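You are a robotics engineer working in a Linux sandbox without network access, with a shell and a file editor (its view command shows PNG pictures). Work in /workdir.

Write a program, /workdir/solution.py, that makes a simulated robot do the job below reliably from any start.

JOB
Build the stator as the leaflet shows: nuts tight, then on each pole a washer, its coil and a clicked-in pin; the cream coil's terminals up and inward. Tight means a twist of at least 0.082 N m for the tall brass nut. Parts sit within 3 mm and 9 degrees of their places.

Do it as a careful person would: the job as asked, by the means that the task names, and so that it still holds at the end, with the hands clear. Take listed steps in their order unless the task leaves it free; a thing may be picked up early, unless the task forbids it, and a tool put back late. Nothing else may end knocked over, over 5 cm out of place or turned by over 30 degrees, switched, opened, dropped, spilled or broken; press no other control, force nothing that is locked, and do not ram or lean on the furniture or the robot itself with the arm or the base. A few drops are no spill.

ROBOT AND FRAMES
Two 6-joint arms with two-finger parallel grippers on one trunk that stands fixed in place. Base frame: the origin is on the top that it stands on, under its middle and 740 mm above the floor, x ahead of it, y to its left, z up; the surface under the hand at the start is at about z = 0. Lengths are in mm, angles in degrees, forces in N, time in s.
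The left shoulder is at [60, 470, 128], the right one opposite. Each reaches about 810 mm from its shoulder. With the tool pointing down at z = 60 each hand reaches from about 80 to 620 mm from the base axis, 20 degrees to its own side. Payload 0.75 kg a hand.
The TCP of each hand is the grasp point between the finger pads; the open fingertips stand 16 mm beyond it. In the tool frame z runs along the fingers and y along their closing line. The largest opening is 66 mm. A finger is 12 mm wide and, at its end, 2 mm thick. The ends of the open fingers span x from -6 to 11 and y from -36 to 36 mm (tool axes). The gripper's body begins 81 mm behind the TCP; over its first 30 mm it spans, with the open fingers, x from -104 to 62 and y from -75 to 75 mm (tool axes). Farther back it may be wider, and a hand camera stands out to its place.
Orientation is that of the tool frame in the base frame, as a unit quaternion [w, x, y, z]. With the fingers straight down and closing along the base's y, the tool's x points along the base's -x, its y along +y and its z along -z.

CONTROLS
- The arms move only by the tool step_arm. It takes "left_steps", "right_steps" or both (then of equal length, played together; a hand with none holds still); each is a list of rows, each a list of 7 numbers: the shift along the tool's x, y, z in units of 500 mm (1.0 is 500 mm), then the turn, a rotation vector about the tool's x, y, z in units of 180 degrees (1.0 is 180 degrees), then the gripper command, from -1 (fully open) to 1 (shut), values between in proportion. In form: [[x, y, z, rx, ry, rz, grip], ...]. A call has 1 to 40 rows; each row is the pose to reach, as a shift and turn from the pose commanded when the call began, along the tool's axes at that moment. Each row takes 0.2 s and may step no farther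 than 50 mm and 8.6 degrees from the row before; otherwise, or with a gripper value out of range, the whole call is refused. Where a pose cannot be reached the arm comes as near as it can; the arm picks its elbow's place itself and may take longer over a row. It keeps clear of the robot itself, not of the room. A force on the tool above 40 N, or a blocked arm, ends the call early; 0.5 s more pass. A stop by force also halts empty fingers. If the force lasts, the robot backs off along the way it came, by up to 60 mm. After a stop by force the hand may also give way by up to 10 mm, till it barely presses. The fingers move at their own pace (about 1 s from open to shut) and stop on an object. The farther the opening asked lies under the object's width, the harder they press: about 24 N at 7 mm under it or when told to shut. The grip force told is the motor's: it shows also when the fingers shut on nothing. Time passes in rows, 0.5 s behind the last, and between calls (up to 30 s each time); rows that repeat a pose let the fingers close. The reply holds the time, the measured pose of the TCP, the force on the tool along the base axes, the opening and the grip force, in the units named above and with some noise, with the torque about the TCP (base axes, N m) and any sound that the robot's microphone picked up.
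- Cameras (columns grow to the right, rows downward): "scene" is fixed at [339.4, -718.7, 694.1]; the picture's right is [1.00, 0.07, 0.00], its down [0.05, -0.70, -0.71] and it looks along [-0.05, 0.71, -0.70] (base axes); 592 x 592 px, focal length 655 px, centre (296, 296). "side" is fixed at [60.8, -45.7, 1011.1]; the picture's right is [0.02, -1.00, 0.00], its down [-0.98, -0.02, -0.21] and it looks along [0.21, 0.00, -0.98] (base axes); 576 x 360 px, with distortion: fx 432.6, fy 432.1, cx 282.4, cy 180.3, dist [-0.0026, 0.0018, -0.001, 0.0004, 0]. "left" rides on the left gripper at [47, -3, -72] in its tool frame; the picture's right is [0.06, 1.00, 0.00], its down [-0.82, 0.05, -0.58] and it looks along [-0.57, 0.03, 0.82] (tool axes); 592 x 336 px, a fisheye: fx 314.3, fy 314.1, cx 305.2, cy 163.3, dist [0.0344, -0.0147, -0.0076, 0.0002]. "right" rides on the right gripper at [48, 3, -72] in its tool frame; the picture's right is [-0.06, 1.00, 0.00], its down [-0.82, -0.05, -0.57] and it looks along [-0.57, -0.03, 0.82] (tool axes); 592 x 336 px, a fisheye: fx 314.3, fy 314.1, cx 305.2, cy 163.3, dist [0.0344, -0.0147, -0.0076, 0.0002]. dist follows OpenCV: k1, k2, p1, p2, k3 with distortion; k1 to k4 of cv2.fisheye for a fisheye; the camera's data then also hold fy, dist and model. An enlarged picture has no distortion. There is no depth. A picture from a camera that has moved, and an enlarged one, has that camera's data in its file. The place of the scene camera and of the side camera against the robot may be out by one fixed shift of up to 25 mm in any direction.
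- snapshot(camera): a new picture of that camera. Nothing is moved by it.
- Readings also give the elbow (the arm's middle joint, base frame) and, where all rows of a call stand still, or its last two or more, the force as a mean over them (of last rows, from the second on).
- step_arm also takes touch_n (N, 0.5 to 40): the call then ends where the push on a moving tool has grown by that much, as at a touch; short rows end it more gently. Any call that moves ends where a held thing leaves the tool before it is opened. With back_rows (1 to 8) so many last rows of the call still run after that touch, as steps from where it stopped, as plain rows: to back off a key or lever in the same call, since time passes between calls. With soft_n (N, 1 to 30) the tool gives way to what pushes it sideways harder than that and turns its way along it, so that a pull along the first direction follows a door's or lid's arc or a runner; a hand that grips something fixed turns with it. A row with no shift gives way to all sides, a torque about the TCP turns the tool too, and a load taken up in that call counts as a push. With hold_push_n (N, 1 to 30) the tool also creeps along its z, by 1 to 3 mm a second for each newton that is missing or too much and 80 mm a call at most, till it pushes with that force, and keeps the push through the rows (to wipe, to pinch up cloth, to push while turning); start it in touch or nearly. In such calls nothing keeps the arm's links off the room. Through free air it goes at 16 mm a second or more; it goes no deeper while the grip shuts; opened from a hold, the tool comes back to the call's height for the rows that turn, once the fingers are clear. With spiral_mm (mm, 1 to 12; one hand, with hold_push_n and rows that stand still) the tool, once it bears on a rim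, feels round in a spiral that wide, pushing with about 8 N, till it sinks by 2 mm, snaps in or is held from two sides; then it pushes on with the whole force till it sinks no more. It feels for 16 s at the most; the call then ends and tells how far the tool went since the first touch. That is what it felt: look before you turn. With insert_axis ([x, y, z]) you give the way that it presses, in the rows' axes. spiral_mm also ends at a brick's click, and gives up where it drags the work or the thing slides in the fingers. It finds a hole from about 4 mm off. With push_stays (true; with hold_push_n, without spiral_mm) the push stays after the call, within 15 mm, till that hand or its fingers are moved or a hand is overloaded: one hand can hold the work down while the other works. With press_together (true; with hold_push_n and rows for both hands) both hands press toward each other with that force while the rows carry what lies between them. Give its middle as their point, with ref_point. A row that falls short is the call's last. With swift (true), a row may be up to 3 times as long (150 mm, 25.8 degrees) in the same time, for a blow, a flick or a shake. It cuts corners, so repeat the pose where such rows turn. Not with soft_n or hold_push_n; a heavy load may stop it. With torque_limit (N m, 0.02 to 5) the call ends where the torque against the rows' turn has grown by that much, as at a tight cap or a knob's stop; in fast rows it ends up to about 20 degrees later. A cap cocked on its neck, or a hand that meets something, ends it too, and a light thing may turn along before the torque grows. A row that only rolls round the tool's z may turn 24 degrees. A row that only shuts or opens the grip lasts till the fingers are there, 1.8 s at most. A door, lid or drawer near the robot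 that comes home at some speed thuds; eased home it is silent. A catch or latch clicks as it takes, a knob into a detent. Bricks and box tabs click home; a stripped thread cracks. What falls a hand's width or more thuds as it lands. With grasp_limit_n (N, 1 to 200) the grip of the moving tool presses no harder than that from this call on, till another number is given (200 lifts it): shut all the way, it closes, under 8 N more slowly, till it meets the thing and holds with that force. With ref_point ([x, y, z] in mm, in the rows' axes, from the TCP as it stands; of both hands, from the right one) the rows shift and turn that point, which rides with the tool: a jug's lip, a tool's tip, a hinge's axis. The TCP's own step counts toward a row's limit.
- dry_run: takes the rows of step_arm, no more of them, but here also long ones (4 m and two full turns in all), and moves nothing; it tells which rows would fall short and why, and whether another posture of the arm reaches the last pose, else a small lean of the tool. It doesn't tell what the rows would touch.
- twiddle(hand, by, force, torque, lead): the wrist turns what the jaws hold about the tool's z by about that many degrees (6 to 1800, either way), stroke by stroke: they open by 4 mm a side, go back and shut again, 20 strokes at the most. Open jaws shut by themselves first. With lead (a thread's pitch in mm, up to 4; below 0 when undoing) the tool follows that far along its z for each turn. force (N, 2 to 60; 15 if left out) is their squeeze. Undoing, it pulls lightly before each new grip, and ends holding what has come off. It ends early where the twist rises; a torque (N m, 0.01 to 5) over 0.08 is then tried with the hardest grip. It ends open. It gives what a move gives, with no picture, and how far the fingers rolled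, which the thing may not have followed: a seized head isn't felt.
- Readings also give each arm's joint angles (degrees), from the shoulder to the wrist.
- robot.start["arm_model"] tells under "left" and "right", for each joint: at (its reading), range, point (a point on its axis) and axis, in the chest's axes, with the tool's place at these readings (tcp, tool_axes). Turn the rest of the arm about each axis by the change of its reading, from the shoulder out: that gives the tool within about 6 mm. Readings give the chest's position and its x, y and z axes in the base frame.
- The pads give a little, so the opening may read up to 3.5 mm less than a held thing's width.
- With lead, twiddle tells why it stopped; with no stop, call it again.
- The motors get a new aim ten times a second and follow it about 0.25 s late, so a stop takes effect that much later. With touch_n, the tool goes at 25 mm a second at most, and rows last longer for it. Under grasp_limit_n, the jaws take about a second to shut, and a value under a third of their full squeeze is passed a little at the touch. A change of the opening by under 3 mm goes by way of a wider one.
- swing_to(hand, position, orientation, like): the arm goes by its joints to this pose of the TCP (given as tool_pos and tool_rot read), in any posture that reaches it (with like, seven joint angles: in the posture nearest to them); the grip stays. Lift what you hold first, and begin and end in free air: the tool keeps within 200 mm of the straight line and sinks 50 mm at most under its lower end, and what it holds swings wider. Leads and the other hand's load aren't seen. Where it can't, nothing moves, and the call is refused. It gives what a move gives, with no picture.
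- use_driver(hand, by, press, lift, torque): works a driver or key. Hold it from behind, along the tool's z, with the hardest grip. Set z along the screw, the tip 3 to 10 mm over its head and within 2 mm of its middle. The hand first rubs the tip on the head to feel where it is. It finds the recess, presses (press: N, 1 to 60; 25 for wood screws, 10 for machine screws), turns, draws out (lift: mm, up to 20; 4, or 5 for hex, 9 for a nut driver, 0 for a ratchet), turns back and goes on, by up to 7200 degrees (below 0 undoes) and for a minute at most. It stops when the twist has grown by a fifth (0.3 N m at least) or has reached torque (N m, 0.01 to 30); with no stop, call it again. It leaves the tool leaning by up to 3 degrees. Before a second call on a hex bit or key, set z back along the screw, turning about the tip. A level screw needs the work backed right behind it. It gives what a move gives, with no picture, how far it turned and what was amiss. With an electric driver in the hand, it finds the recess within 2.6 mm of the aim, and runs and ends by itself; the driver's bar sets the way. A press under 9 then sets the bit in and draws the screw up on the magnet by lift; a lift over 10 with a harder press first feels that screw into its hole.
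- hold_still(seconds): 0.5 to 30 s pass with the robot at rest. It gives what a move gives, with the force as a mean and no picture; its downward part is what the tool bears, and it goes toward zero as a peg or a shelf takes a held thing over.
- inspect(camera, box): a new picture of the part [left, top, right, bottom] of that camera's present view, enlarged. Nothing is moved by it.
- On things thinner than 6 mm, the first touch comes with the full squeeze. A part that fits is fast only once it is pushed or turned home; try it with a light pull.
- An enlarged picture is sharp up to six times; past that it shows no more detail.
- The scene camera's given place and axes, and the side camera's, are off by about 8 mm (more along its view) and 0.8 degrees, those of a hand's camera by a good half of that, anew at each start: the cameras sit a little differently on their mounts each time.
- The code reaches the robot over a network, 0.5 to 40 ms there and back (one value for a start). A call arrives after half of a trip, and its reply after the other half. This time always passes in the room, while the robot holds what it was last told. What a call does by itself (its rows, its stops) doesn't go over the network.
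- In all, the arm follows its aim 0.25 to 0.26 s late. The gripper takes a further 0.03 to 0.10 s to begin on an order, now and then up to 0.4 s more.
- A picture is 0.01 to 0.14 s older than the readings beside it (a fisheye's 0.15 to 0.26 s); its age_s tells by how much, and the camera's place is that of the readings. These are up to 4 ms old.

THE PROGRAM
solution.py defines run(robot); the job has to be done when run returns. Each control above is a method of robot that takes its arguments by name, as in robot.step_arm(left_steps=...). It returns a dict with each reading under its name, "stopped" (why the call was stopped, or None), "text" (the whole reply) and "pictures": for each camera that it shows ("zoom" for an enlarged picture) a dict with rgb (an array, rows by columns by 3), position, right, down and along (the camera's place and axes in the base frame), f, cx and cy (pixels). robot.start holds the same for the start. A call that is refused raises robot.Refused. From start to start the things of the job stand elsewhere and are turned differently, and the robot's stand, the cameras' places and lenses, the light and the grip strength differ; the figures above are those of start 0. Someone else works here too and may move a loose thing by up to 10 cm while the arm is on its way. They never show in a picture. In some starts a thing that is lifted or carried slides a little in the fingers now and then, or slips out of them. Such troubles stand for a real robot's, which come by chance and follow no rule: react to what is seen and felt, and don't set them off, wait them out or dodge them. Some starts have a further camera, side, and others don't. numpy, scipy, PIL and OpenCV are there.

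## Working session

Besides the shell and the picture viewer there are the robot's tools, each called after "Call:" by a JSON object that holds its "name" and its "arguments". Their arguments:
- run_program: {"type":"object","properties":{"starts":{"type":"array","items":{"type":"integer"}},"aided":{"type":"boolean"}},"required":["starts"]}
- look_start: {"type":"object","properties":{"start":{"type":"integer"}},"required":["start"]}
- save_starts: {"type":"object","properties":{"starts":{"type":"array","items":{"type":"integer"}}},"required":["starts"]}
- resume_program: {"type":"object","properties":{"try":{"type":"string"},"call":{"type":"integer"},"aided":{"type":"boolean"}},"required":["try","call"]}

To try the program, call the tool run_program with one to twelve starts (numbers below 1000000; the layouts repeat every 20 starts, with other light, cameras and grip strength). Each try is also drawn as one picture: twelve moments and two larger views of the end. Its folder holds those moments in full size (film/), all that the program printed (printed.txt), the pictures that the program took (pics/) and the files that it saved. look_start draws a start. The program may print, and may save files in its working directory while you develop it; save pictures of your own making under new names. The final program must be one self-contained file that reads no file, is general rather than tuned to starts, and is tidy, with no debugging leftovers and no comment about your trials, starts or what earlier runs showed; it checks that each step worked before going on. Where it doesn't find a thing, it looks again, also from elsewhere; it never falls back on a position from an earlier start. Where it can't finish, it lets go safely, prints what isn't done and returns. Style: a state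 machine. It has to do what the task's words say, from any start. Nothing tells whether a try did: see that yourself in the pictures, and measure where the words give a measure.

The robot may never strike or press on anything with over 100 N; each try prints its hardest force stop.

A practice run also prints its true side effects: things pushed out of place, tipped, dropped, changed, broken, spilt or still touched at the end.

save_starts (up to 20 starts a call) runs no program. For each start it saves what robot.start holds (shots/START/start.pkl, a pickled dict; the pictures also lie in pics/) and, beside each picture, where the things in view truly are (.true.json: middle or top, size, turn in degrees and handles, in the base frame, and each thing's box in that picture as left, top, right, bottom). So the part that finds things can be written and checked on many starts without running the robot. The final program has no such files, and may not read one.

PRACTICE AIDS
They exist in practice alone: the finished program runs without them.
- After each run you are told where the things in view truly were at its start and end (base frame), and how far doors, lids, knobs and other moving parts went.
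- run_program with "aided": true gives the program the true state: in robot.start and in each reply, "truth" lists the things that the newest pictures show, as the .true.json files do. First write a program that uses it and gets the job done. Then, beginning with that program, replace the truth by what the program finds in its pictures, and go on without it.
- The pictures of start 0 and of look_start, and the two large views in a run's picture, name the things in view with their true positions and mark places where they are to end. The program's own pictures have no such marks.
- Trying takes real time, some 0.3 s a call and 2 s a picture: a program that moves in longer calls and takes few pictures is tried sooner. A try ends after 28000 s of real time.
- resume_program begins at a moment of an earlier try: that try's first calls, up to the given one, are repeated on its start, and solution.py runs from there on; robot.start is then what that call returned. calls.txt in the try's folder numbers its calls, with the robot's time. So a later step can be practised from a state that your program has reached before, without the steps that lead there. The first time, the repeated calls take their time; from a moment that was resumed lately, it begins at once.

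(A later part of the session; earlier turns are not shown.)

View /workdir/runs/002_start0/film.png

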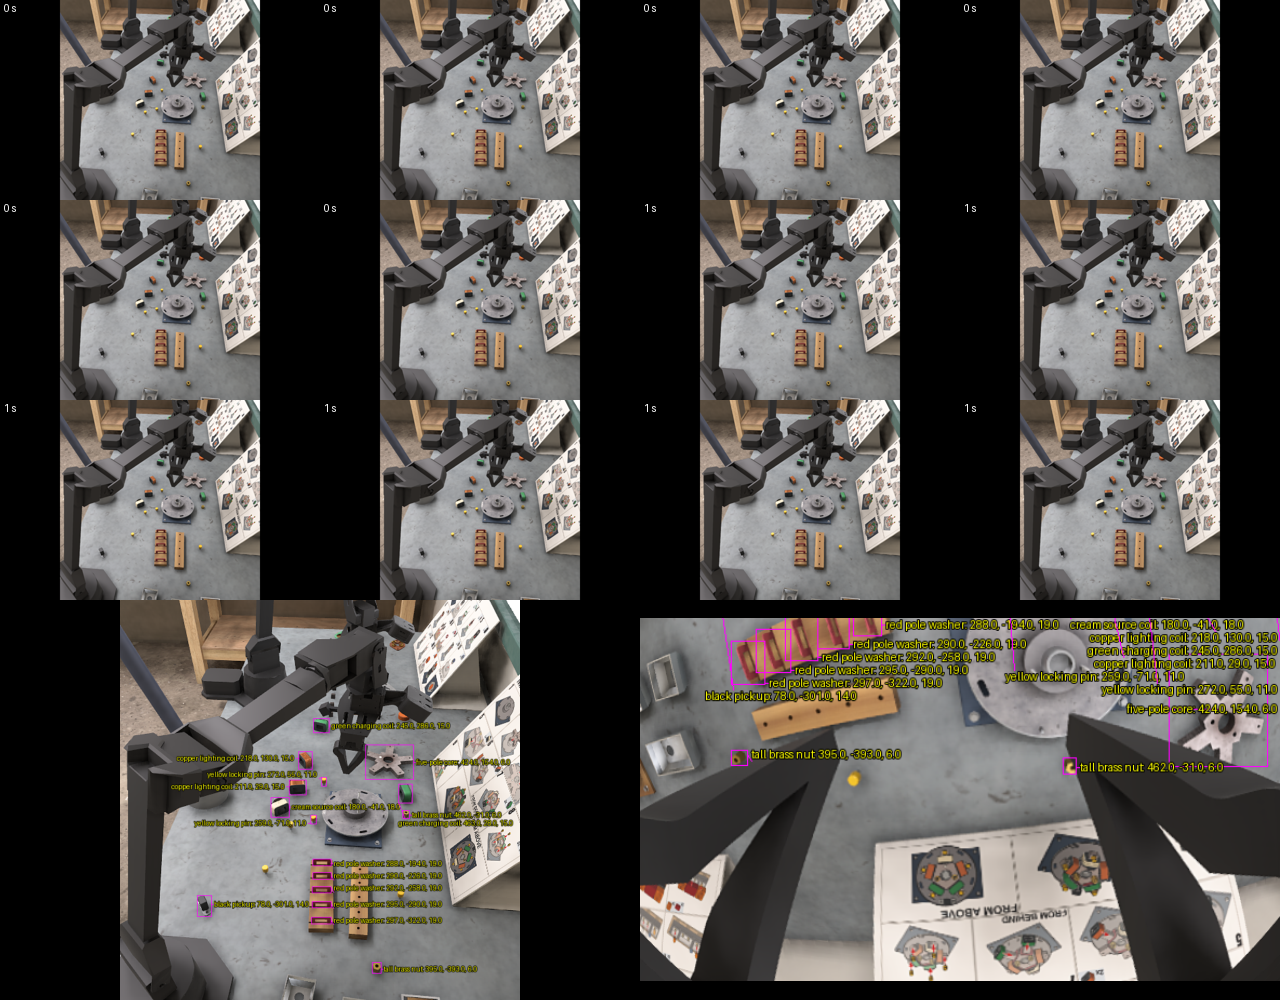

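View /workdir/runs/002_start0/z_leaf_side.png

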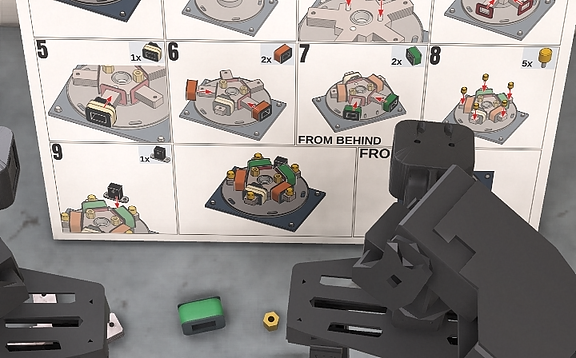

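View /workdir/runs/002_start0/z_plate.png

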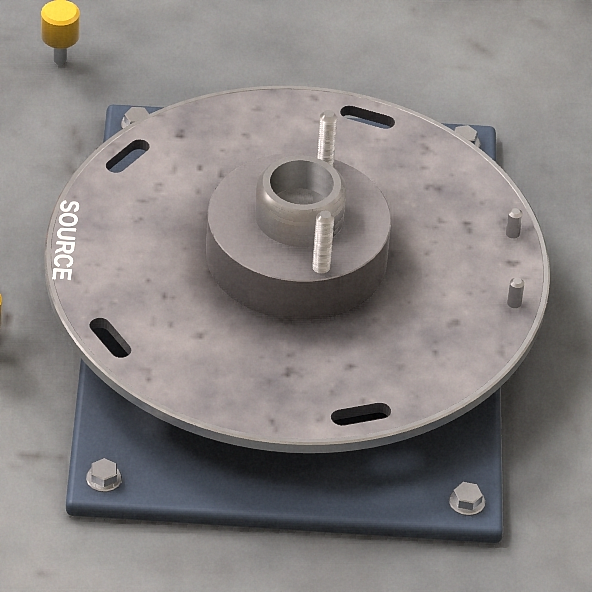

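View /workdir/runs/002_start0/z_core.png

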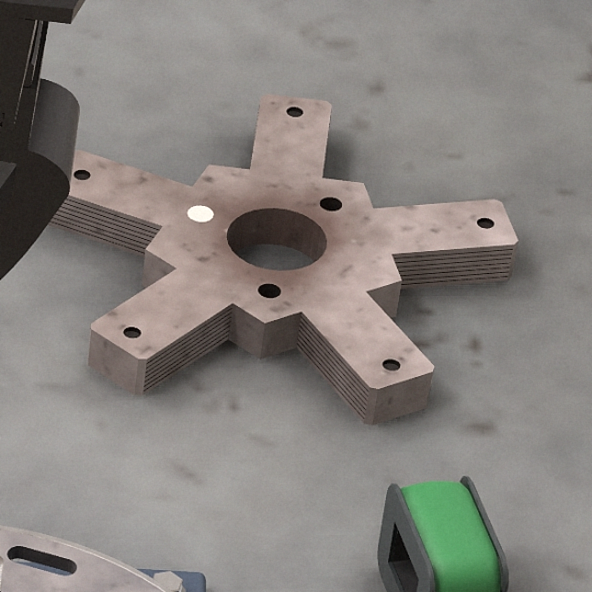

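View /workdir/runs/002_start0/z_coils.png

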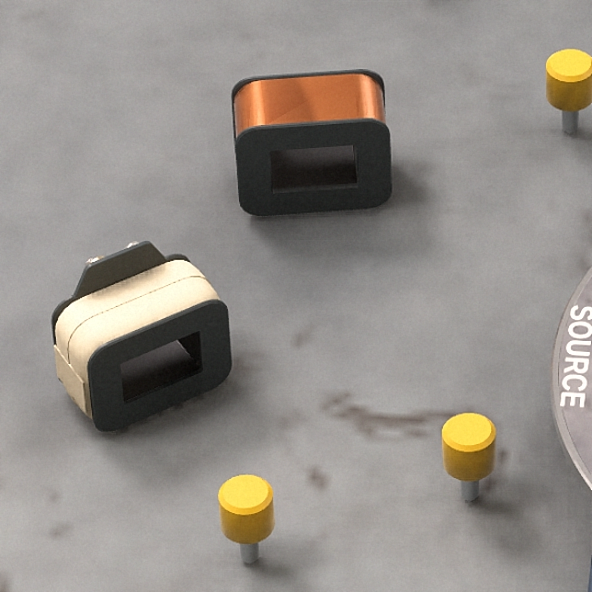

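View /workdir/runs/002_start0/z_rack.png

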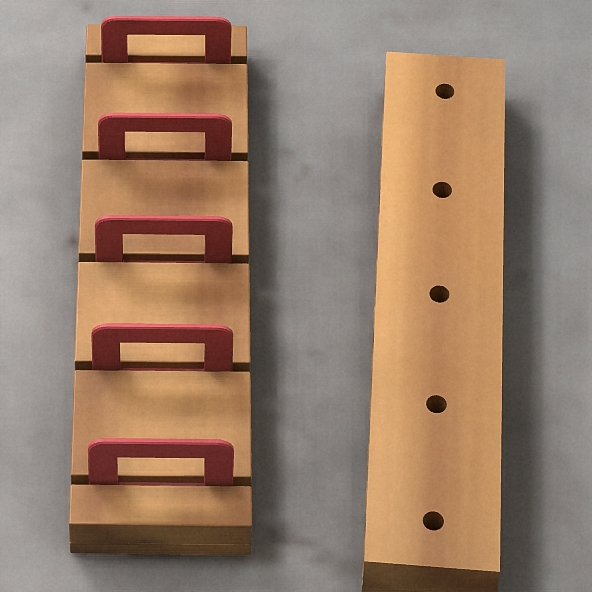

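View /workdir/runs/002_start0/z_pickup.png

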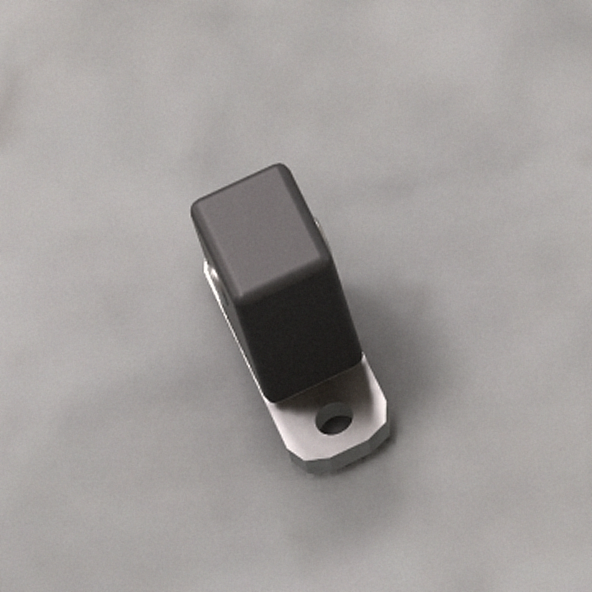

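```bash
cd /workdir; cat > solution.py <<'EOF'
import numpy as np, cv2, pickle
from scipy.spatial.transform import Rotation as Rot
def run(robot):
    def sv(name, r, cam='zoom'):
        p = r['pictures'][cam]
        cv2.imwrite(name+'.png', p['rgb'][:,:,::-1])
    rows=[[0.06*i/10*1.0,0,-0.0*i,0,-35/180*i/10,0,-1] for i in range(1,11)]
    r=robot.step_arm(right_steps=rows)
    print(r['text']); print(r['pictures'].keys())
    r=robot.snapshot(camera='right'); sv('a',r,'right')
    r=robot.swing_to(hand='right',position=[330,-30,260],orientation=list(np.roll((Rot.from_euler('y',-35,degrees=True)*Rot.from_quat([0,1,0,0])).as_quat(),1)))
    print(r['text'])
    r=robot.snapshot(camera='right'); sv('b',r,'right')
    k=0
    for y in (0,84,168):
      for x in (130,230,330):
        r=robot.inspect(camera='right',box=[x,y,x+140,y+140]); sv('l%d'%k,r);k+=1
EOF
python3 - <<'EOF'
import cv2,numpy as np
ims=[cv2.imread(f'/workdir/shots/{i}/pics/000_scene.png') for i in range(20)]
print([i.shape for i in ims])
for j in range(0,20,6):
    s=ims[j:j+6]
    while len(s)<6: s.append(np.zeros_like(ims[0]))
    cv2.imwrite(f'/workdir/pics/m{j}.png',np.vstack([np.hstack(s[:3]),np.hstack(s[3:])]))
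EOF
```

```text
[(592, 592, 3), (592, 592, 3), (592, 592, 3), (592, 592, 3), (592, 592, 3), (592, 592, 3), (592, 592, 3), (592, 592, 3), (592, 592, 3), (592, 592, 3), (592, 592, 3), (592, 592, 3), (592, 592, 3), (592, 592, 3), (592, 592, 3), (592, 592, 3), (592, 592, 3), (592, 592, 3), (592, 592, 3), (592, 592, 3)]
```

Call:
{"name": "run_program", "arguments": {"starts": [0]}}

```text
start 0: the program ran to its end; ended at 5 s after 13 calls; force stops 0; side effects: none; picture: runs/003_start0/film.png
truly, at the start (base frame, mm): five-pole core middle [424.0, 154.0, 6.0], turned -114.0 degrees; red pole washer middle [288.0, -194.0, 19.0], turned -86.0 degrees; cream source coil middle [180.0, -41.0, 18.0], turned -53.0 degrees; red pole washer middle [290.0, -226.0, 19.0], turned -86.0 degrees; copper lighting coil middle [218.0, 130.0, 15.0], turned 35.0 degrees; red pole washer middle [292.0, -258.0, 19.0], turned -86.0 degrees; green charging coil middle [245.0, 286.0, 15.0], turned 74.0 degrees; red pole washer middle [295.0, -290.0, 19.0], turned -86.0 degrees; green charging coil middle [463.0, 28.0, 15.0], turned 13.0 degrees; red pole washer middle [297.0, -322.0, 19.0], turned -86.0 degrees; copper lighting coil middle [211.0, 29.0, 15.0], turned -79.0 degrees; black pickup middle [78.0, -301.0, 14.0], turned 126.0 degrees; tall brass nut middle [462.0, -31.0, 6.0], turned 74.0 degrees; tall brass nut middle [395.0, -393.0, 6.0], turned 136.0 degrees; yellow locking pin middle [259.0, -71.0, 11.0], turned -61.0 degrees; yellow locking pin middle [272.0, 55.0, 11.0], turned 102.0 degrees
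truly, at the end (base frame, mm): five-pole core middle [424.0, 154.0, 6.0], turned -114.0 degrees; red pole washer middle [288.0, -194.0, 19.0], turned -86.0 degrees; cream source coil middle [180.0, -41.0, 18.0], turned -53.0 degrees; red pole washer middle [290.0, -226.0, 19.0], turned -86.0 degrees; copper lighting coil middle [218.0, 130.0, 15.0], turned 35.0 degrees; red pole washer middle [292.0, -258.0, 19.0], turned -86.0 degrees; green charging coil middle [245.0, 286.0, 15.0], turned 74.0 degrees; red pole washer middle [295.0, -290.0, 19.0], turned -86.0 degrees; green charging coil middle [463.0, 28.0, 15.0], turned 13.0 degrees; red pole washer middle [297.0, -322.0, 19.0], turned -86.0 degrees; copper lighting coil middle [211.0, 29.0, 15.0], turned -79.0 degrees; black pickup middle [78.0, -301.0, 14.0], turned 126.0 degrees; tall brass nut middle [462.0, -31.0, 6.0], turned 74.0 degrees; tall brass nut middle [395.0, -393.0, 6.0], turned 136.0 degrees; yellow locking pin middle [259.0, -71.0, 11.0], turned -61.0 degrees; yellow locking pin middle [272.0, 55.0, 11.0], turned 102.0 degrees
time: 2.6
left_tool_pos: [327.8, 134.5, 236.2]
left_tool_rot: [-0.004, 0.0, 1.0, 0.004]
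left_force: [-1.9, 2.6, -0.9]
left_moment: [-0.03, -0.08, 0.04]
left_grip_width: 65.9
left_grasp_force: 0.0
left_joint angles: [51.4, 14.6, 0.0, 69.1, 0.0, 97.0, 51.3]
left_elbow: [143.1, 365.9, 403.0]
right_tool_pos: [303.8, -116.1, 230.7]
right_tool_rot: [0.292, -0.006, 0.956, -0.009]
right_force: [1.1, 4.7, 1.1]
right_moment: [-0.05, 0.04, -0.05]
right_grip_width: 65.9
right_grasp_force: 0.0
right_joint angles: [69.7, 4.3, 0.0, 90.8, -33.2, 75.3, 74.8]
right_elbow: [88.0, -393.0, 422.9]
right joints allow a turn about the tool's z of: [100.0, -250.0]
chest position: [-0.0, -0.1, 128.0]
chest axes: [[1.0, 0.0, 0.0], [0.0, 1.0, 0.0], [0.0, 0.0, 1.0]]
dict_keys([])
time: 4.0
left_tool_pos: [327.9, 134.6, 236.3]
left_tool_rot: [-0.004, 0.0, 1.0, 0.004]
left_force: [-1.2, -0.3, 0.3]
left_moment: [-0.04, -0.03, 0.04]
left_grip_width: 65.9
left_grasp_force: 0.1
left_joint angles: [51.4, 14.6, 0.0, 69.1, 0.0, 97.0, 51.3]
left_elbow: [143.1, 365.9, 403.0]
right_tool_pos: [329.6, -31.6, 251.9]
right_tool_rot: [0.297, 0.001, 0.955, -0.007]
right_force: [-1.6, -5.4, -3.3]
right_moment: [0.06, -0.01, 0.02]
right_grip_width: 65.9
right_grasp_force: 0.0
right_joint angles: [70.5, 22.6, 0.0, 60.9, -32.8, 85.3, 70.0]
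right_elbow: [117.0, -310.0, 382.2]
chest position: [-0.0, -0.1, 128.0]
chest axes: [[1.0, 0.0, 0.0], [0.0, 1.0, 0.0], [0.0, 0.0, 1.0]]
```

View /workdir/pics/m0.png

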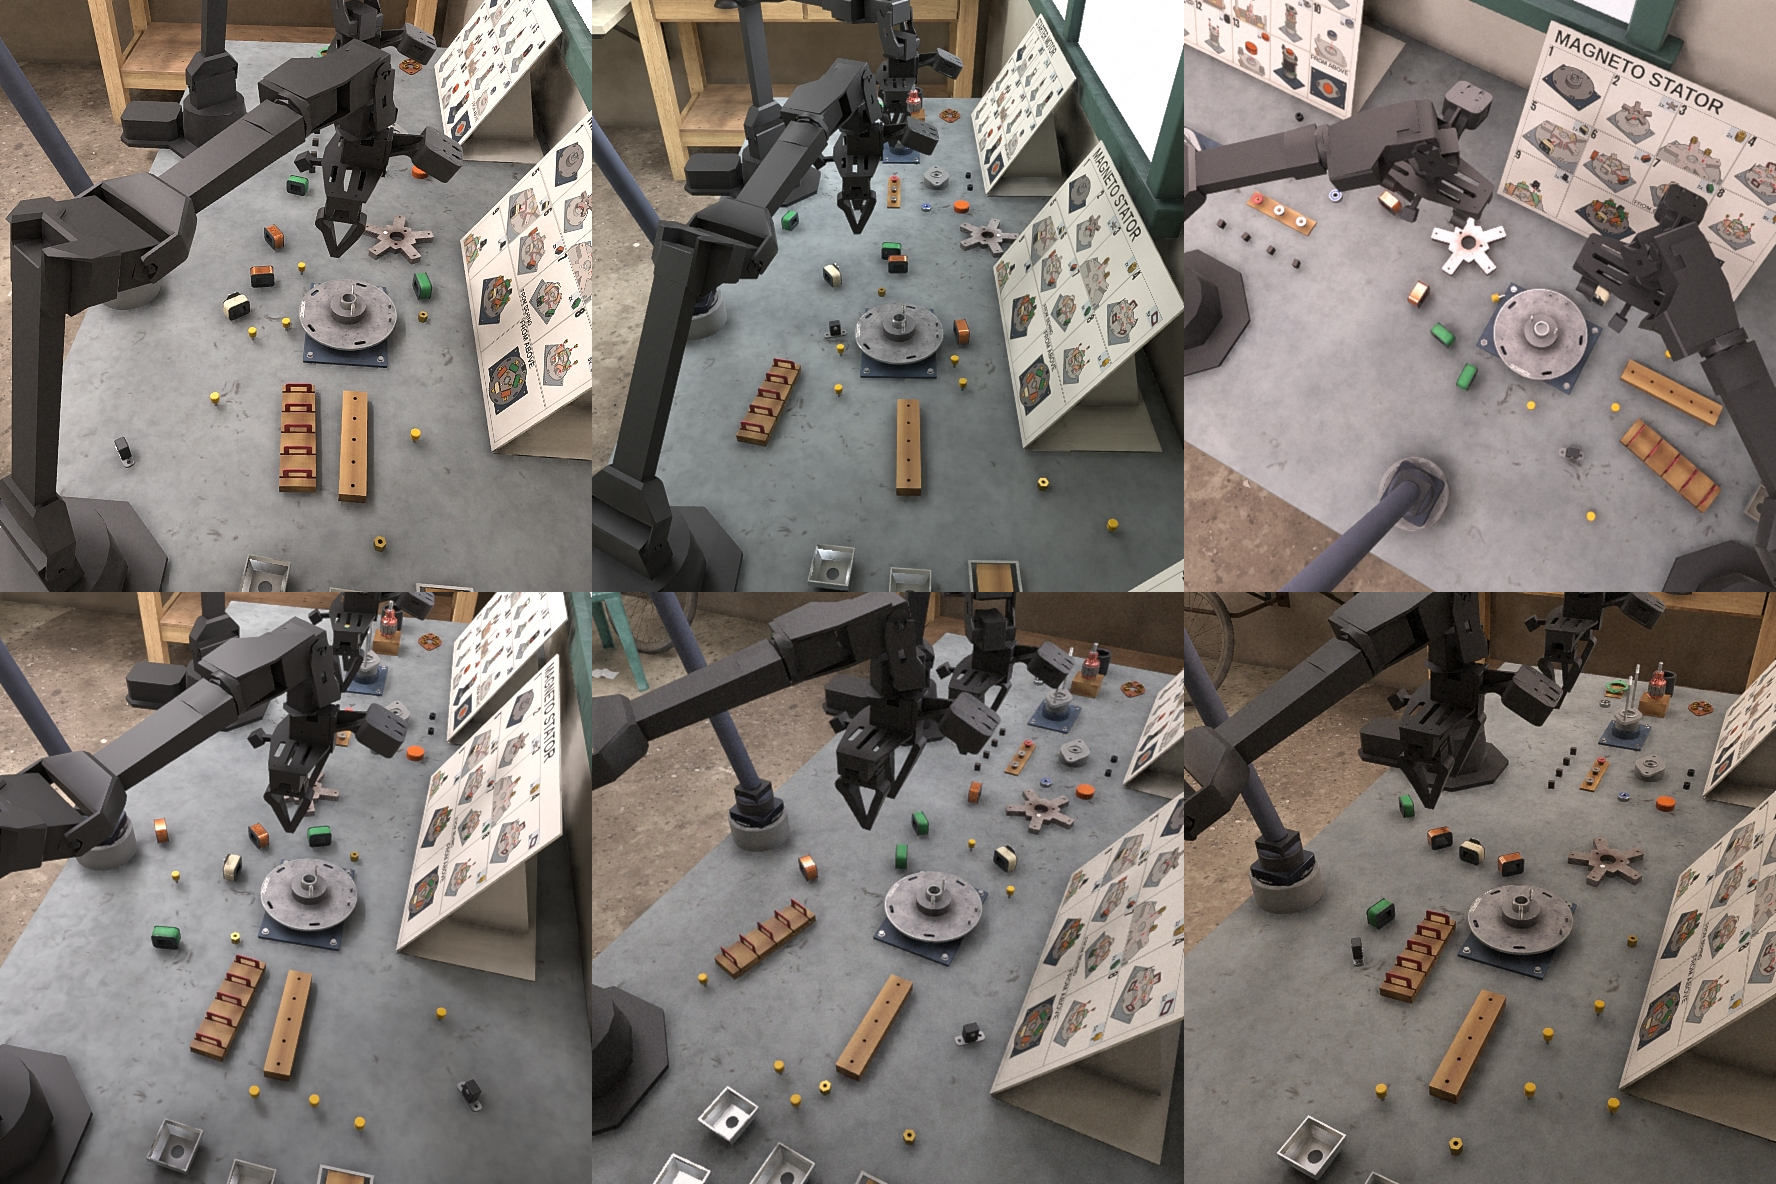

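```bash
cd /workdir/runs/003_start0; python3 - <<'EOF'
import cv2,numpy as np
a=cv2.imread('a.png');b=cv2.imread('b.png')
cv2.imwrite('/workdir/pics/ab.png',np.vstack([a,b]))
s=[cv2.imread(f'l{k}.png') for k in range(9)]
print([x.shape for x in s])
m=np.vstack([np.hstack(s[i:i+3]) for i in (0,3,6)])[::-1,::-1]
cv2.imwrite('/workdir/pics/leaf.png',m)
EOF
```

```text
[(592, 592, 3), (592, 592, 3), (592, 592, 3), (592, 592, 3), (592, 592, 3), (592, 592, 3), (592, 592, 3), (592, 592, 3), (592, 592, 3)]
```

View /workdir/pics/ab.png

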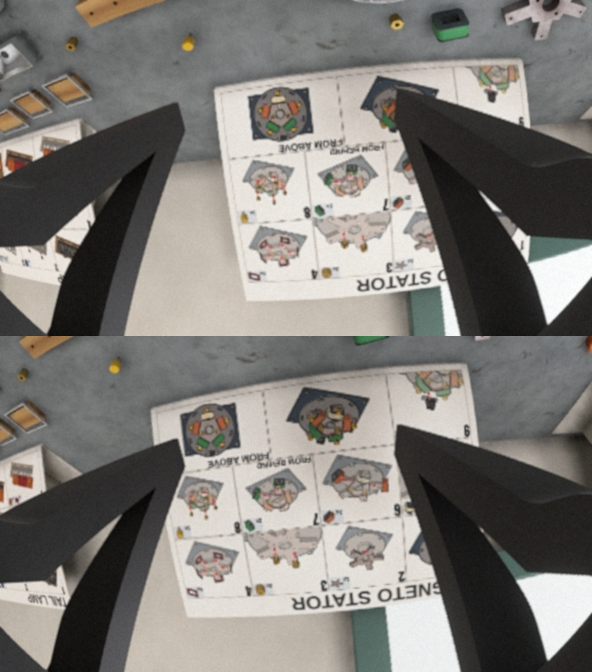

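View /workdir/pics/leaf.png

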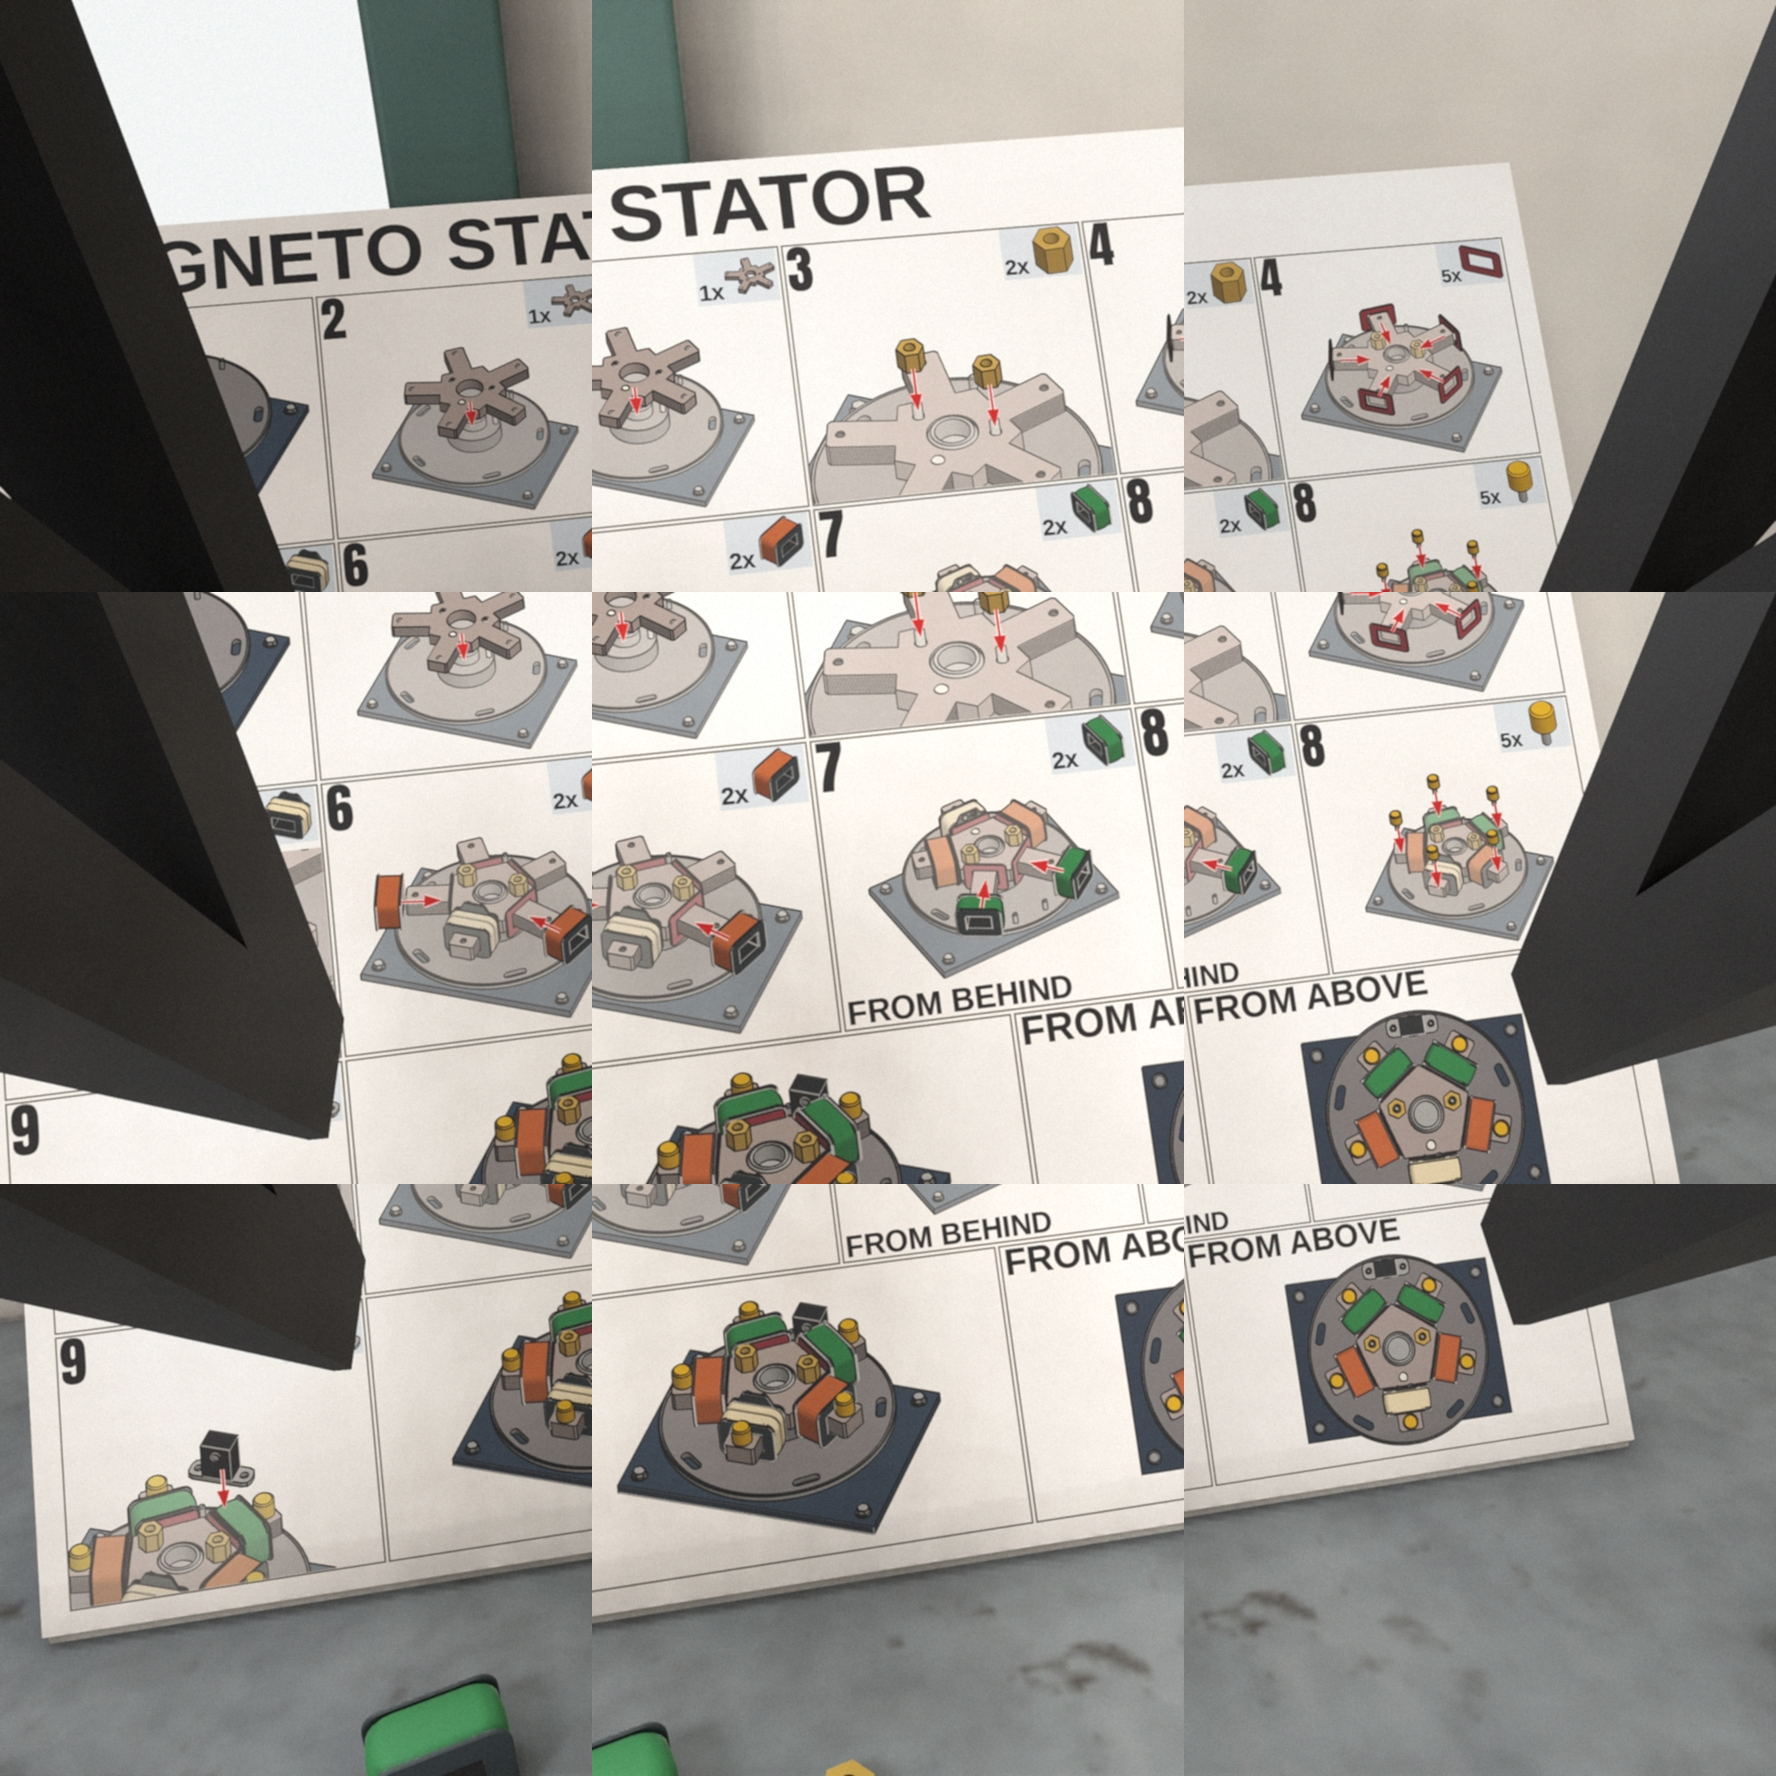

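```bash
cd /workdir; python3 - <<'EOF'
import json,glob,pickle,numpy as np
for s in range(20):
    T={}
    for f in glob.glob(f'shots/{s}/pics/*.true.json'):
        for t in json.load(open(f))['things']:
            T[(t['name'],tuple(t['centre']))]=t
    d=pickle.load(open(f'shots/{s}/start.pkl','rb'))
    P=d['pictures']
    print(s,'cams',list(P),'scene',P['scene']['position'],P['scene']['f'],'side',P['side']['position'] if 'side' in P else None, P['side']['rgb'].shape if 'side' in P else None,'L',d['left_tool_pos'],'R',d['right_tool_pos'],d['arm_model']['left']['point'][0], P['left']['f'],P['right']['f'])
    o=[]
    for (n,c),t in sorted(T.items()):
        o.append('%s(%d,%d|%d%s)'%(n.split()[0][:3]+n.split()[-1][:3],c[0],c[1],t['yaw'],'' if t['tilt']==0 else ' tilt%d'%t['tilt']))
    print('    ',' '.join(o))
EOF
```

```text
0 cams ['scene', 'right', 'left', 'side'] scene [ 339.4 -718.7  694.1] 655.0 side [  60.8  -45.7 1011.1] (360, 576, 3) L [327.7, 134.6, 236.0] R [333.8, -118.5, 235.7] [60.0, 470.0, -48.0] 314.3 314.3
     blapic(78,-301|126) copcoi(211,29|-79) copcoi(218,130|35) crecoi(180,-41|-53) fivcor(424,154|-114) grecoi(245,286|74) grecoi(463,28|13) redwas(288,-194|-86) redwas(290,-226|-86) redwas(292,-258|-86) redwas(295,-290|-86) redwas(297,-322|-86) talnut(395,-393|136) talnut(462,-31|74) yelpin(259,-71|-61) yelpin(272,55|102)
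1 cams ['scene', 'right', 'left', 'side'] scene [ 340.2 -835.3  724.7] 654.5 side [  60.3  -68.7 1135.6] (360, 576, 3) L [337.6, 248.2, 237.2] R [288.8, -24.2, 235.0] [60.0, 470.0, -48.0] 314.3 314.3
     blapic(241,-32|-165) copcoi(344,147|92) copcoi(451,-37|-171) crecoi(225,111|-145) fivcor(526,252|86) grecoi(122,294|-23) grecoi(331,189|86) redwas(144,-249|-102) redwas(151,-218|-102) redwas(157,-187|-102) redwas(164,-156|-102) redwas(170,-124|-102) talnut(316,75|-86) talnut(540,-325|84) yelpin(436,-106|110) yelpin(446,-155|100)
2 cams ['scene', 'right', 'left', 'side'] scene [  27.4 -119.9 1010.8] 669.4 side [-373.  1017.3 1202.7] (360, 576, 3) L [326.3, 138.5, 235.7] R [325.5, -140.6, 236.8] [60.0, 470.0, -48.0] 314.3 314.3
     blapic(160,-174|-72) copcoi(266,150|-91) copcoi(382,273|167) crecoi(400,-99|-7) fivcor(379,125|-96) grecoi(186,18|91) grecoi(226,83|-13) redwas(199,-370|-104) redwas(207,-338|-104) redwas(215,-307|-104) redwas(222,-276|-104) redwas(230,-245|-104) talnut(317,-414|-93) talnut(435,-214|124) yelpin(94,-236|-107) yelpin(193,-88|-163)
3 cams ['scene', 'right', 'left', 'side'] scene [ 452.2 -704.5  743.2] 655.4 side [  50.8 -130.9 1021.5] (360, 576, 3) L [353.8, 223.5, 237.3] R [339.4, -101.3, 236.2] [60.0, 470.0, -48.0] 314.3 314.3
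     blapic(594,-317|-54) copcoi(81,47|-154) copcoi(242,68|43) crecoi(218,-13|-4) fivcor(289,210|-125) grecoi(164,-168|-85) grecoi(340,87|-70) redwas(272,-318|-98) redwas(276,-286|-98) redwas(281,-254|-98) redwas(285,-222|-98) redwas(289,-191|-98) talnut(258,-143|80) talnut(403,60|-35) yelpin(470,-383|-21) yelpin(554,-217|79)
4 cams ['scene', 'right', 'left', 'side'] scene [ 578.2 -674.2  679.7] 621.7 side [  95.5 -221.  1017.5] (360, 576, 3) L [342.6, 93.5, 235.8] R [318.1, -156.0, 275.5] [60.0, 470.0, -48.0] 314.3 314.3
     blapic(476,-227|42) copcoi(130,-54|53) copcoi(298,261|-171) crecoi(409,108|-121) fivcor(421,267|5) grecoi(245,131|-136) grecoi(254,38|-157) redwas(135,-265|-106) redwas(143,-234|-106) redwas(152,-204|-106) redwas(161,-173|-106) redwas(170,-142|-106) talnut(348,-368|-164) talnut(462,-378|-129) yelpin(345,118|-88) yelpin(440,38|88)
5 cams ['scene', 'right', 'left', 'side'] scene [ 577.3 -637.3  617.9] 673.0 side [ 100.   -50.6 1057.9] (360, 576, 3) L [334.5, 252.1, 274.6] R [287.8, -40.3, 266.5] [60.0, 470.0, -48.0] 314.3 314.3
     blapic(165,-81|124) copcoi(156,201|-44) copcoi(289,175|132) crecoi(221,183|-100) fivcor(424,246|-9) grecoi(60,270|41) grecoi(160,-6|-16) redwas(242,9|-87) redwas(243,-23|-87) redwas(245,-55|-87) redwas(246,-87|-87) redwas(248,-119|-87) talnut(400,-290|42) talnut(499,80|-165) yelpin(444,-126|-67) yelpin(449,-205|17)
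6 cams ['scene', 'right', 'left', 'side'] scene [-253.9 -488.8  760.3] 629.7 side [ -63.    81.5 1020. ] (360, 576, 3) L [339.6, 245.0, 264.7] R [341.5, -92.9, 235.5] [60.0, 470.0, -48.0] 314.3 314.3
     blapic(394,-343|-97) copcoi(195,53|-153) copcoi(272,338|-143) crecoi(116,161|-147) fivcor(306,221|-9) grecoi(139,277|88) grecoi(352,338|24) redwas(225,-122|-82) redwas(230,-154|-82) redwas(234,-186|-82) redwas(239,-217|-82) redwas(243,-249|-82) talnut(298,128|-73) talnut(418,-188|50) yelpin(64,54|-77) yelpin(108,-274|-97)
7 cams ['scene', 'right', 'left', 'side'] scene [-188.4  232.8  851.7] 657.8 side [ 199.  -328.8 1015.9] (360, 576, 3) L [289.1, 21.3, 235.0] R [348.6, -441.5, 332.8] [60.0, 470.0, -48.0] 314.3 314.3
     blapic(389,-446|145) copcoi(97,-19|-141) copcoi(207,-42|171) crecoi(394,-168|-18) fivcor(366,69|121) grecoi(191,41|13) grecoi(372,-239|-42) redwas(198,-235|-76) redwas(206,-266|-76) redwas(213,-297|-76) redwas(221,-328|-76) redwas(229,-359|-76) talnut(139,-134|-164) talnut(434,-131|66) yelpin(138,-4|-4) yelpin(337,-416|36)
8 cams ['scene', 'right', 'left', 'side'] scene [ -18.3 -861.2  501.9] 588.9 side [  -8.   -54.  1104.3] (360, 576, 3) L [395.3, 470.7, 204.4] R [299.6, -403.1, 331.4] [60.0, 470.0, -48.0] 314.3 314.3
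     blapic(173,-162|42) copcoi(186,-89|-130) copcoi(250,7|46) crecoi(464,-47|5) fivcor(215,137|62) grecoi(431,-288|-170) grecoi(486,-105|18) redwas(277,-325|-77) redwas(284,-357|-77) redwas(291,-388|-77) redwas(299,-419|-77) redwas(306,-450|-77) talnut(415,-382|-158) talnut(486,-152|-71) yelpin(250,-249|-7) yelpin(490,-388|49)
9 cams ['scene', 'right', 'left', 'side'] scene [-176.6  391.3  855.6] 762.0 side [ 114.3 -152.9 1031.1] (360, 576, 3) L [344.2, 238.8, 237.7] R [284.7, -56.8, 273.7] [60.0, 470.0, -48.0] 314.3 314.3
     blapic(465,55|-127) copcoi(124,69|-42) copcoi(481,6|104) crecoi(204,84|3) fivcor(442,247|2) grecoi(337,206|-112) grecoi(459,132|-167) redwas(147,-7|-81) redwas(152,-39|-81) redwas(157,-71|-81) redwas(162,-102|-81) redwas(167,-134|-81) talnut(216,40|51) talnut(535,-211|-29) yelpin(272,-103|-29) yelpin(429,-232|168)
10 cams ['scene', 'right', 'left', 'side'] scene [ 446.8 -668.1  642. ] 679.0 side [-130.  -150.1  981. ] (360, 576, 3) L [318.7, 155.3, 263.9] R [332.4, -122.3, 235.6] [60.0, 470.0, -48.0] 314.3 314.3
     blapic(55,-231|170) copcoi(128,-34|79) copcoi(181,-91|-60) crecoi(396,1|139) fivcor(58,148|26) grecoi(216,0|-10) grecoi(386,212|-22) redwas(146,-274|-113) redwas(158,-245|-113) redwas(171,-215|-113) redwas(183,-186|-113) redwas(196,-156|-113) talnut(193,-47|-70) talnut(431,-173|2) yelpin(400,76|125 tilt90) yelpin(425,93|-32)
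11 cams ['scene', 'right', 'left', 'side'] scene [ 499.7 -895.   381.3] 749.4 side [  17.5  231.8 1084. ] (360, 576, 3) L [331.0, 127.4, 257.3] R [330.8, -126.0, 236.4] [60.0, 470.0, -48.0] 314.3 314.3
     blapic(407,-51|-18) copcoi(221,96|4) copcoi(294,124|91) crecoi(202,-77|53) fivcor(292,253|-67) grecoi(146,0|-39) grecoi(168,-146|-97) redwas(175,-220|-74) redwas(184,-251|-74) redwas(193,-282|-74) redwas(201,-312|-74) redwas(210,-343|-74) talnut(93,-63|-50) talnut(101,-276|38) yelpin(401,-356|-67) yelpin(541,-371|-96)
12 cams ['scene', 'right', 'left', 'side'] scene [ 526.8 -625.2  724.3] 687.2 side [-112.5  -41.4 1011.9] (360, 576, 3) L [315.0, 275.8, 276.9] R [289.0, -23.9, 234.3] [60.0, 470.0, -48.0] 314.3 314.3
     blapic(443,-137|149) copcoi(134,60|-58) copcoi(236,46|-127) crecoi(431,184|49) fivcor(431,292|-167) grecoi(248,230|63) grecoi(261,133|-78) redwas(186,-272|-92) redwas(188,-240|-92) redwas(189,-208|-92) redwas(190,-176|-92) redwas(192,-144|-92) talnut(274,-148|35) talnut(559,-245|-75) yelpin(273,-316|76) yelpin(446,64|-60)
13 cams ['scene', 'right', 'left', 'side'] scene [-282.9  524.   736.4] 800.7 side [   3.4 -174.2 1045.2] (360, 576, 3) L [326.6, 137.5, 236.2] R [305.1, -179.6, 237.4] [60.0, 470.0, -48.0] 314.3 314.3
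     blapic(116,-134|178) copcoi(188,0|-72) copcoi(268,167|-2) crecoi(134,174|-138) fivcor(348,294|52) grecoi(374,157|-133) grecoi(421,72|127) redwas(221,-313|-101) redwas(228,-281|-101) redwas(234,-250|-101) redwas(240,-218|-101) redwas(246,-187|-101) talnut(435,-276|-12) talnut(450,-350|124) yelpin(322,137|4) yelpin(446,-1|-8)
14 cams ['scene', 'right', 'left', 'side'] scene [ 456.9 -644.7  695.7] 789.5 side [  68.7   58.5 1021.4] (360, 576, 3) L [303.3, 183.0, 274.1] R [270.9, -102.6, 288.2] [60.0, 470.0, -48.0] 314.3 314.3
     blapic(166,-194|24) copcoi(408,-8|-141) copcoi(428,-82|80) crecoi(170,-18|100) fivcor(301,172|-4) grecoi(45,180|-39) grecoi(186,55|95) redwas(246,-212|-87) redwas(248,-243|-87) redwas(250,-275|-87) redwas(252,-307|-87) redwas(253,-339|-87) talnut(440,-183|-63) talnut(444,108|179) yelpin(242,63|44) yelpin(433,-151|9)
15 cams ['scene', 'right', 'left', 'side'] scene [-291.   472.8  788.7] 631.2 side [   1.3   17.9 1081.2] (360, 576, 3) L [291.8, 201.1, 305.6] R [349.3, -58.1, 235.2] [60.0, 470.0, -48.0] 314.3 314.3
     blapic(223,-91|-172) copcoi(151,-2|-62) copcoi(258,310|81) crecoi(67,-120|-142) fivcor(398,273|171) grecoi(137,-83|153) grecoi(162,241|2) redwas(229,-277|-95) redwas(232,-245|-95) redwas(235,-213|-95) redwas(238,-181|-95) redwas(241,-149|-95) talnut(164,-210|-144) talnut(488,-355|-106) yelpin(217,103|-163) yelpin(377,121|-44)
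16 cams ['scene', 'right', 'left', 'side'] scene [-182.2  379.4  777.8] 791.0 side [347.2 188.1 974.5] (360, 576, 3) L [330.7, 127.3, 236.3] R [317.5, -156.5, 236.7] [60.0, 470.0, -48.0] 314.3 314.3
     blapic(407,-246|137) copcoi(268,63|51) copcoi(420,-49|83) crecoi(156,198|40) fivcor(410,202|107) grecoi(121,-104|-19) grecoi(431,-138|84) redwas(202,-390|-103) redwas(209,-359|-103) redwas(217,-327|-103) redwas(224,-296|-103) redwas(231,-265|-103) talnut(185,-36|-110) talnut(399,-99|-143) yelpin(345,-209|121) yelpin(426,37|-54)
17 cams ['scene', 'right', 'left', 'side'] scene [  54.2  -23.9 1024.8] 639.7 side [-319.8  472.4 1135.9] (360, 576, 3) L [333.5, 118.9, 235.5] R [317.6, -156.8, 236.7] [60.0, 470.0, -48.0] 314.3 314.3
     blapic(429,-337|131) copcoi(439,0|165) copcoi(445,77|-85) crecoi(299,110|-86) fivcor(434,213|106) grecoi(212,213|-138) grecoi(224,-93|150) redwas(249,-359|-91) redwas(249,-327|-91) redwas(250,-295|-91) redwas(250,-263|-91) redwas(251,-231|-91) talnut(121,-279|-165) talnut(351,105|70) yelpin(187,-140|87) yelpin(252,71|34)
18 cams ['scene', 'right', 'left', 'side'] scene [-354.1  522.7  516. ] 807.8 side [138.9  83.8 991.5] (360, 576, 3) L [316.0, 161.2, 260.1] R [279.1, -77.9, 276.8] [60.0, 470.0, -48.0] 314.3 314.3
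     blapic(428,-125|71) copcoi(100,179|-179) copcoi(263,316|-58) crecoi(203,111|-171) fivcor(370,247|-83) grecoi(209,304|-162) grecoi(381,-124|19) redwas(213,-325|-95) redwas(216,-294|-95) redwas(219,-262|-95) redwas(221,-230|-95) redwas(224,-198|-95) talnut(383,59|52) talnut(445,32|108) yelpin(251,119|64) yelpin(449,-76|4)
19 cams ['scene', 'right', 'left', 'side'] scene [-67.4 519.5 733. ] 621.8 side [ 225.6 -127.5 1026.2] (360, 576, 3) L [320.1, 151.9, 236.7] R [273.2, -97.6, 277.2] [60.0, 470.0, -48.0] 314.3 314.3
     blapic(162,-201|-102) copcoi(89,24|10) copcoi(166,-13|-35) crecoi(217,-65|-81) fivcor(369,208|-46) grecoi(129,237|105) grecoi(276,62|56) redwas(279,-220|-81) redwas(284,-251|-81) redwas(289,-283|-81) redwas(294,-314|-81) redwas(299,-346|-81) talnut(263,-24|82) talnut(501,-24|41) yelpin(167,-131|74) yelpin(470,-34|18)
```

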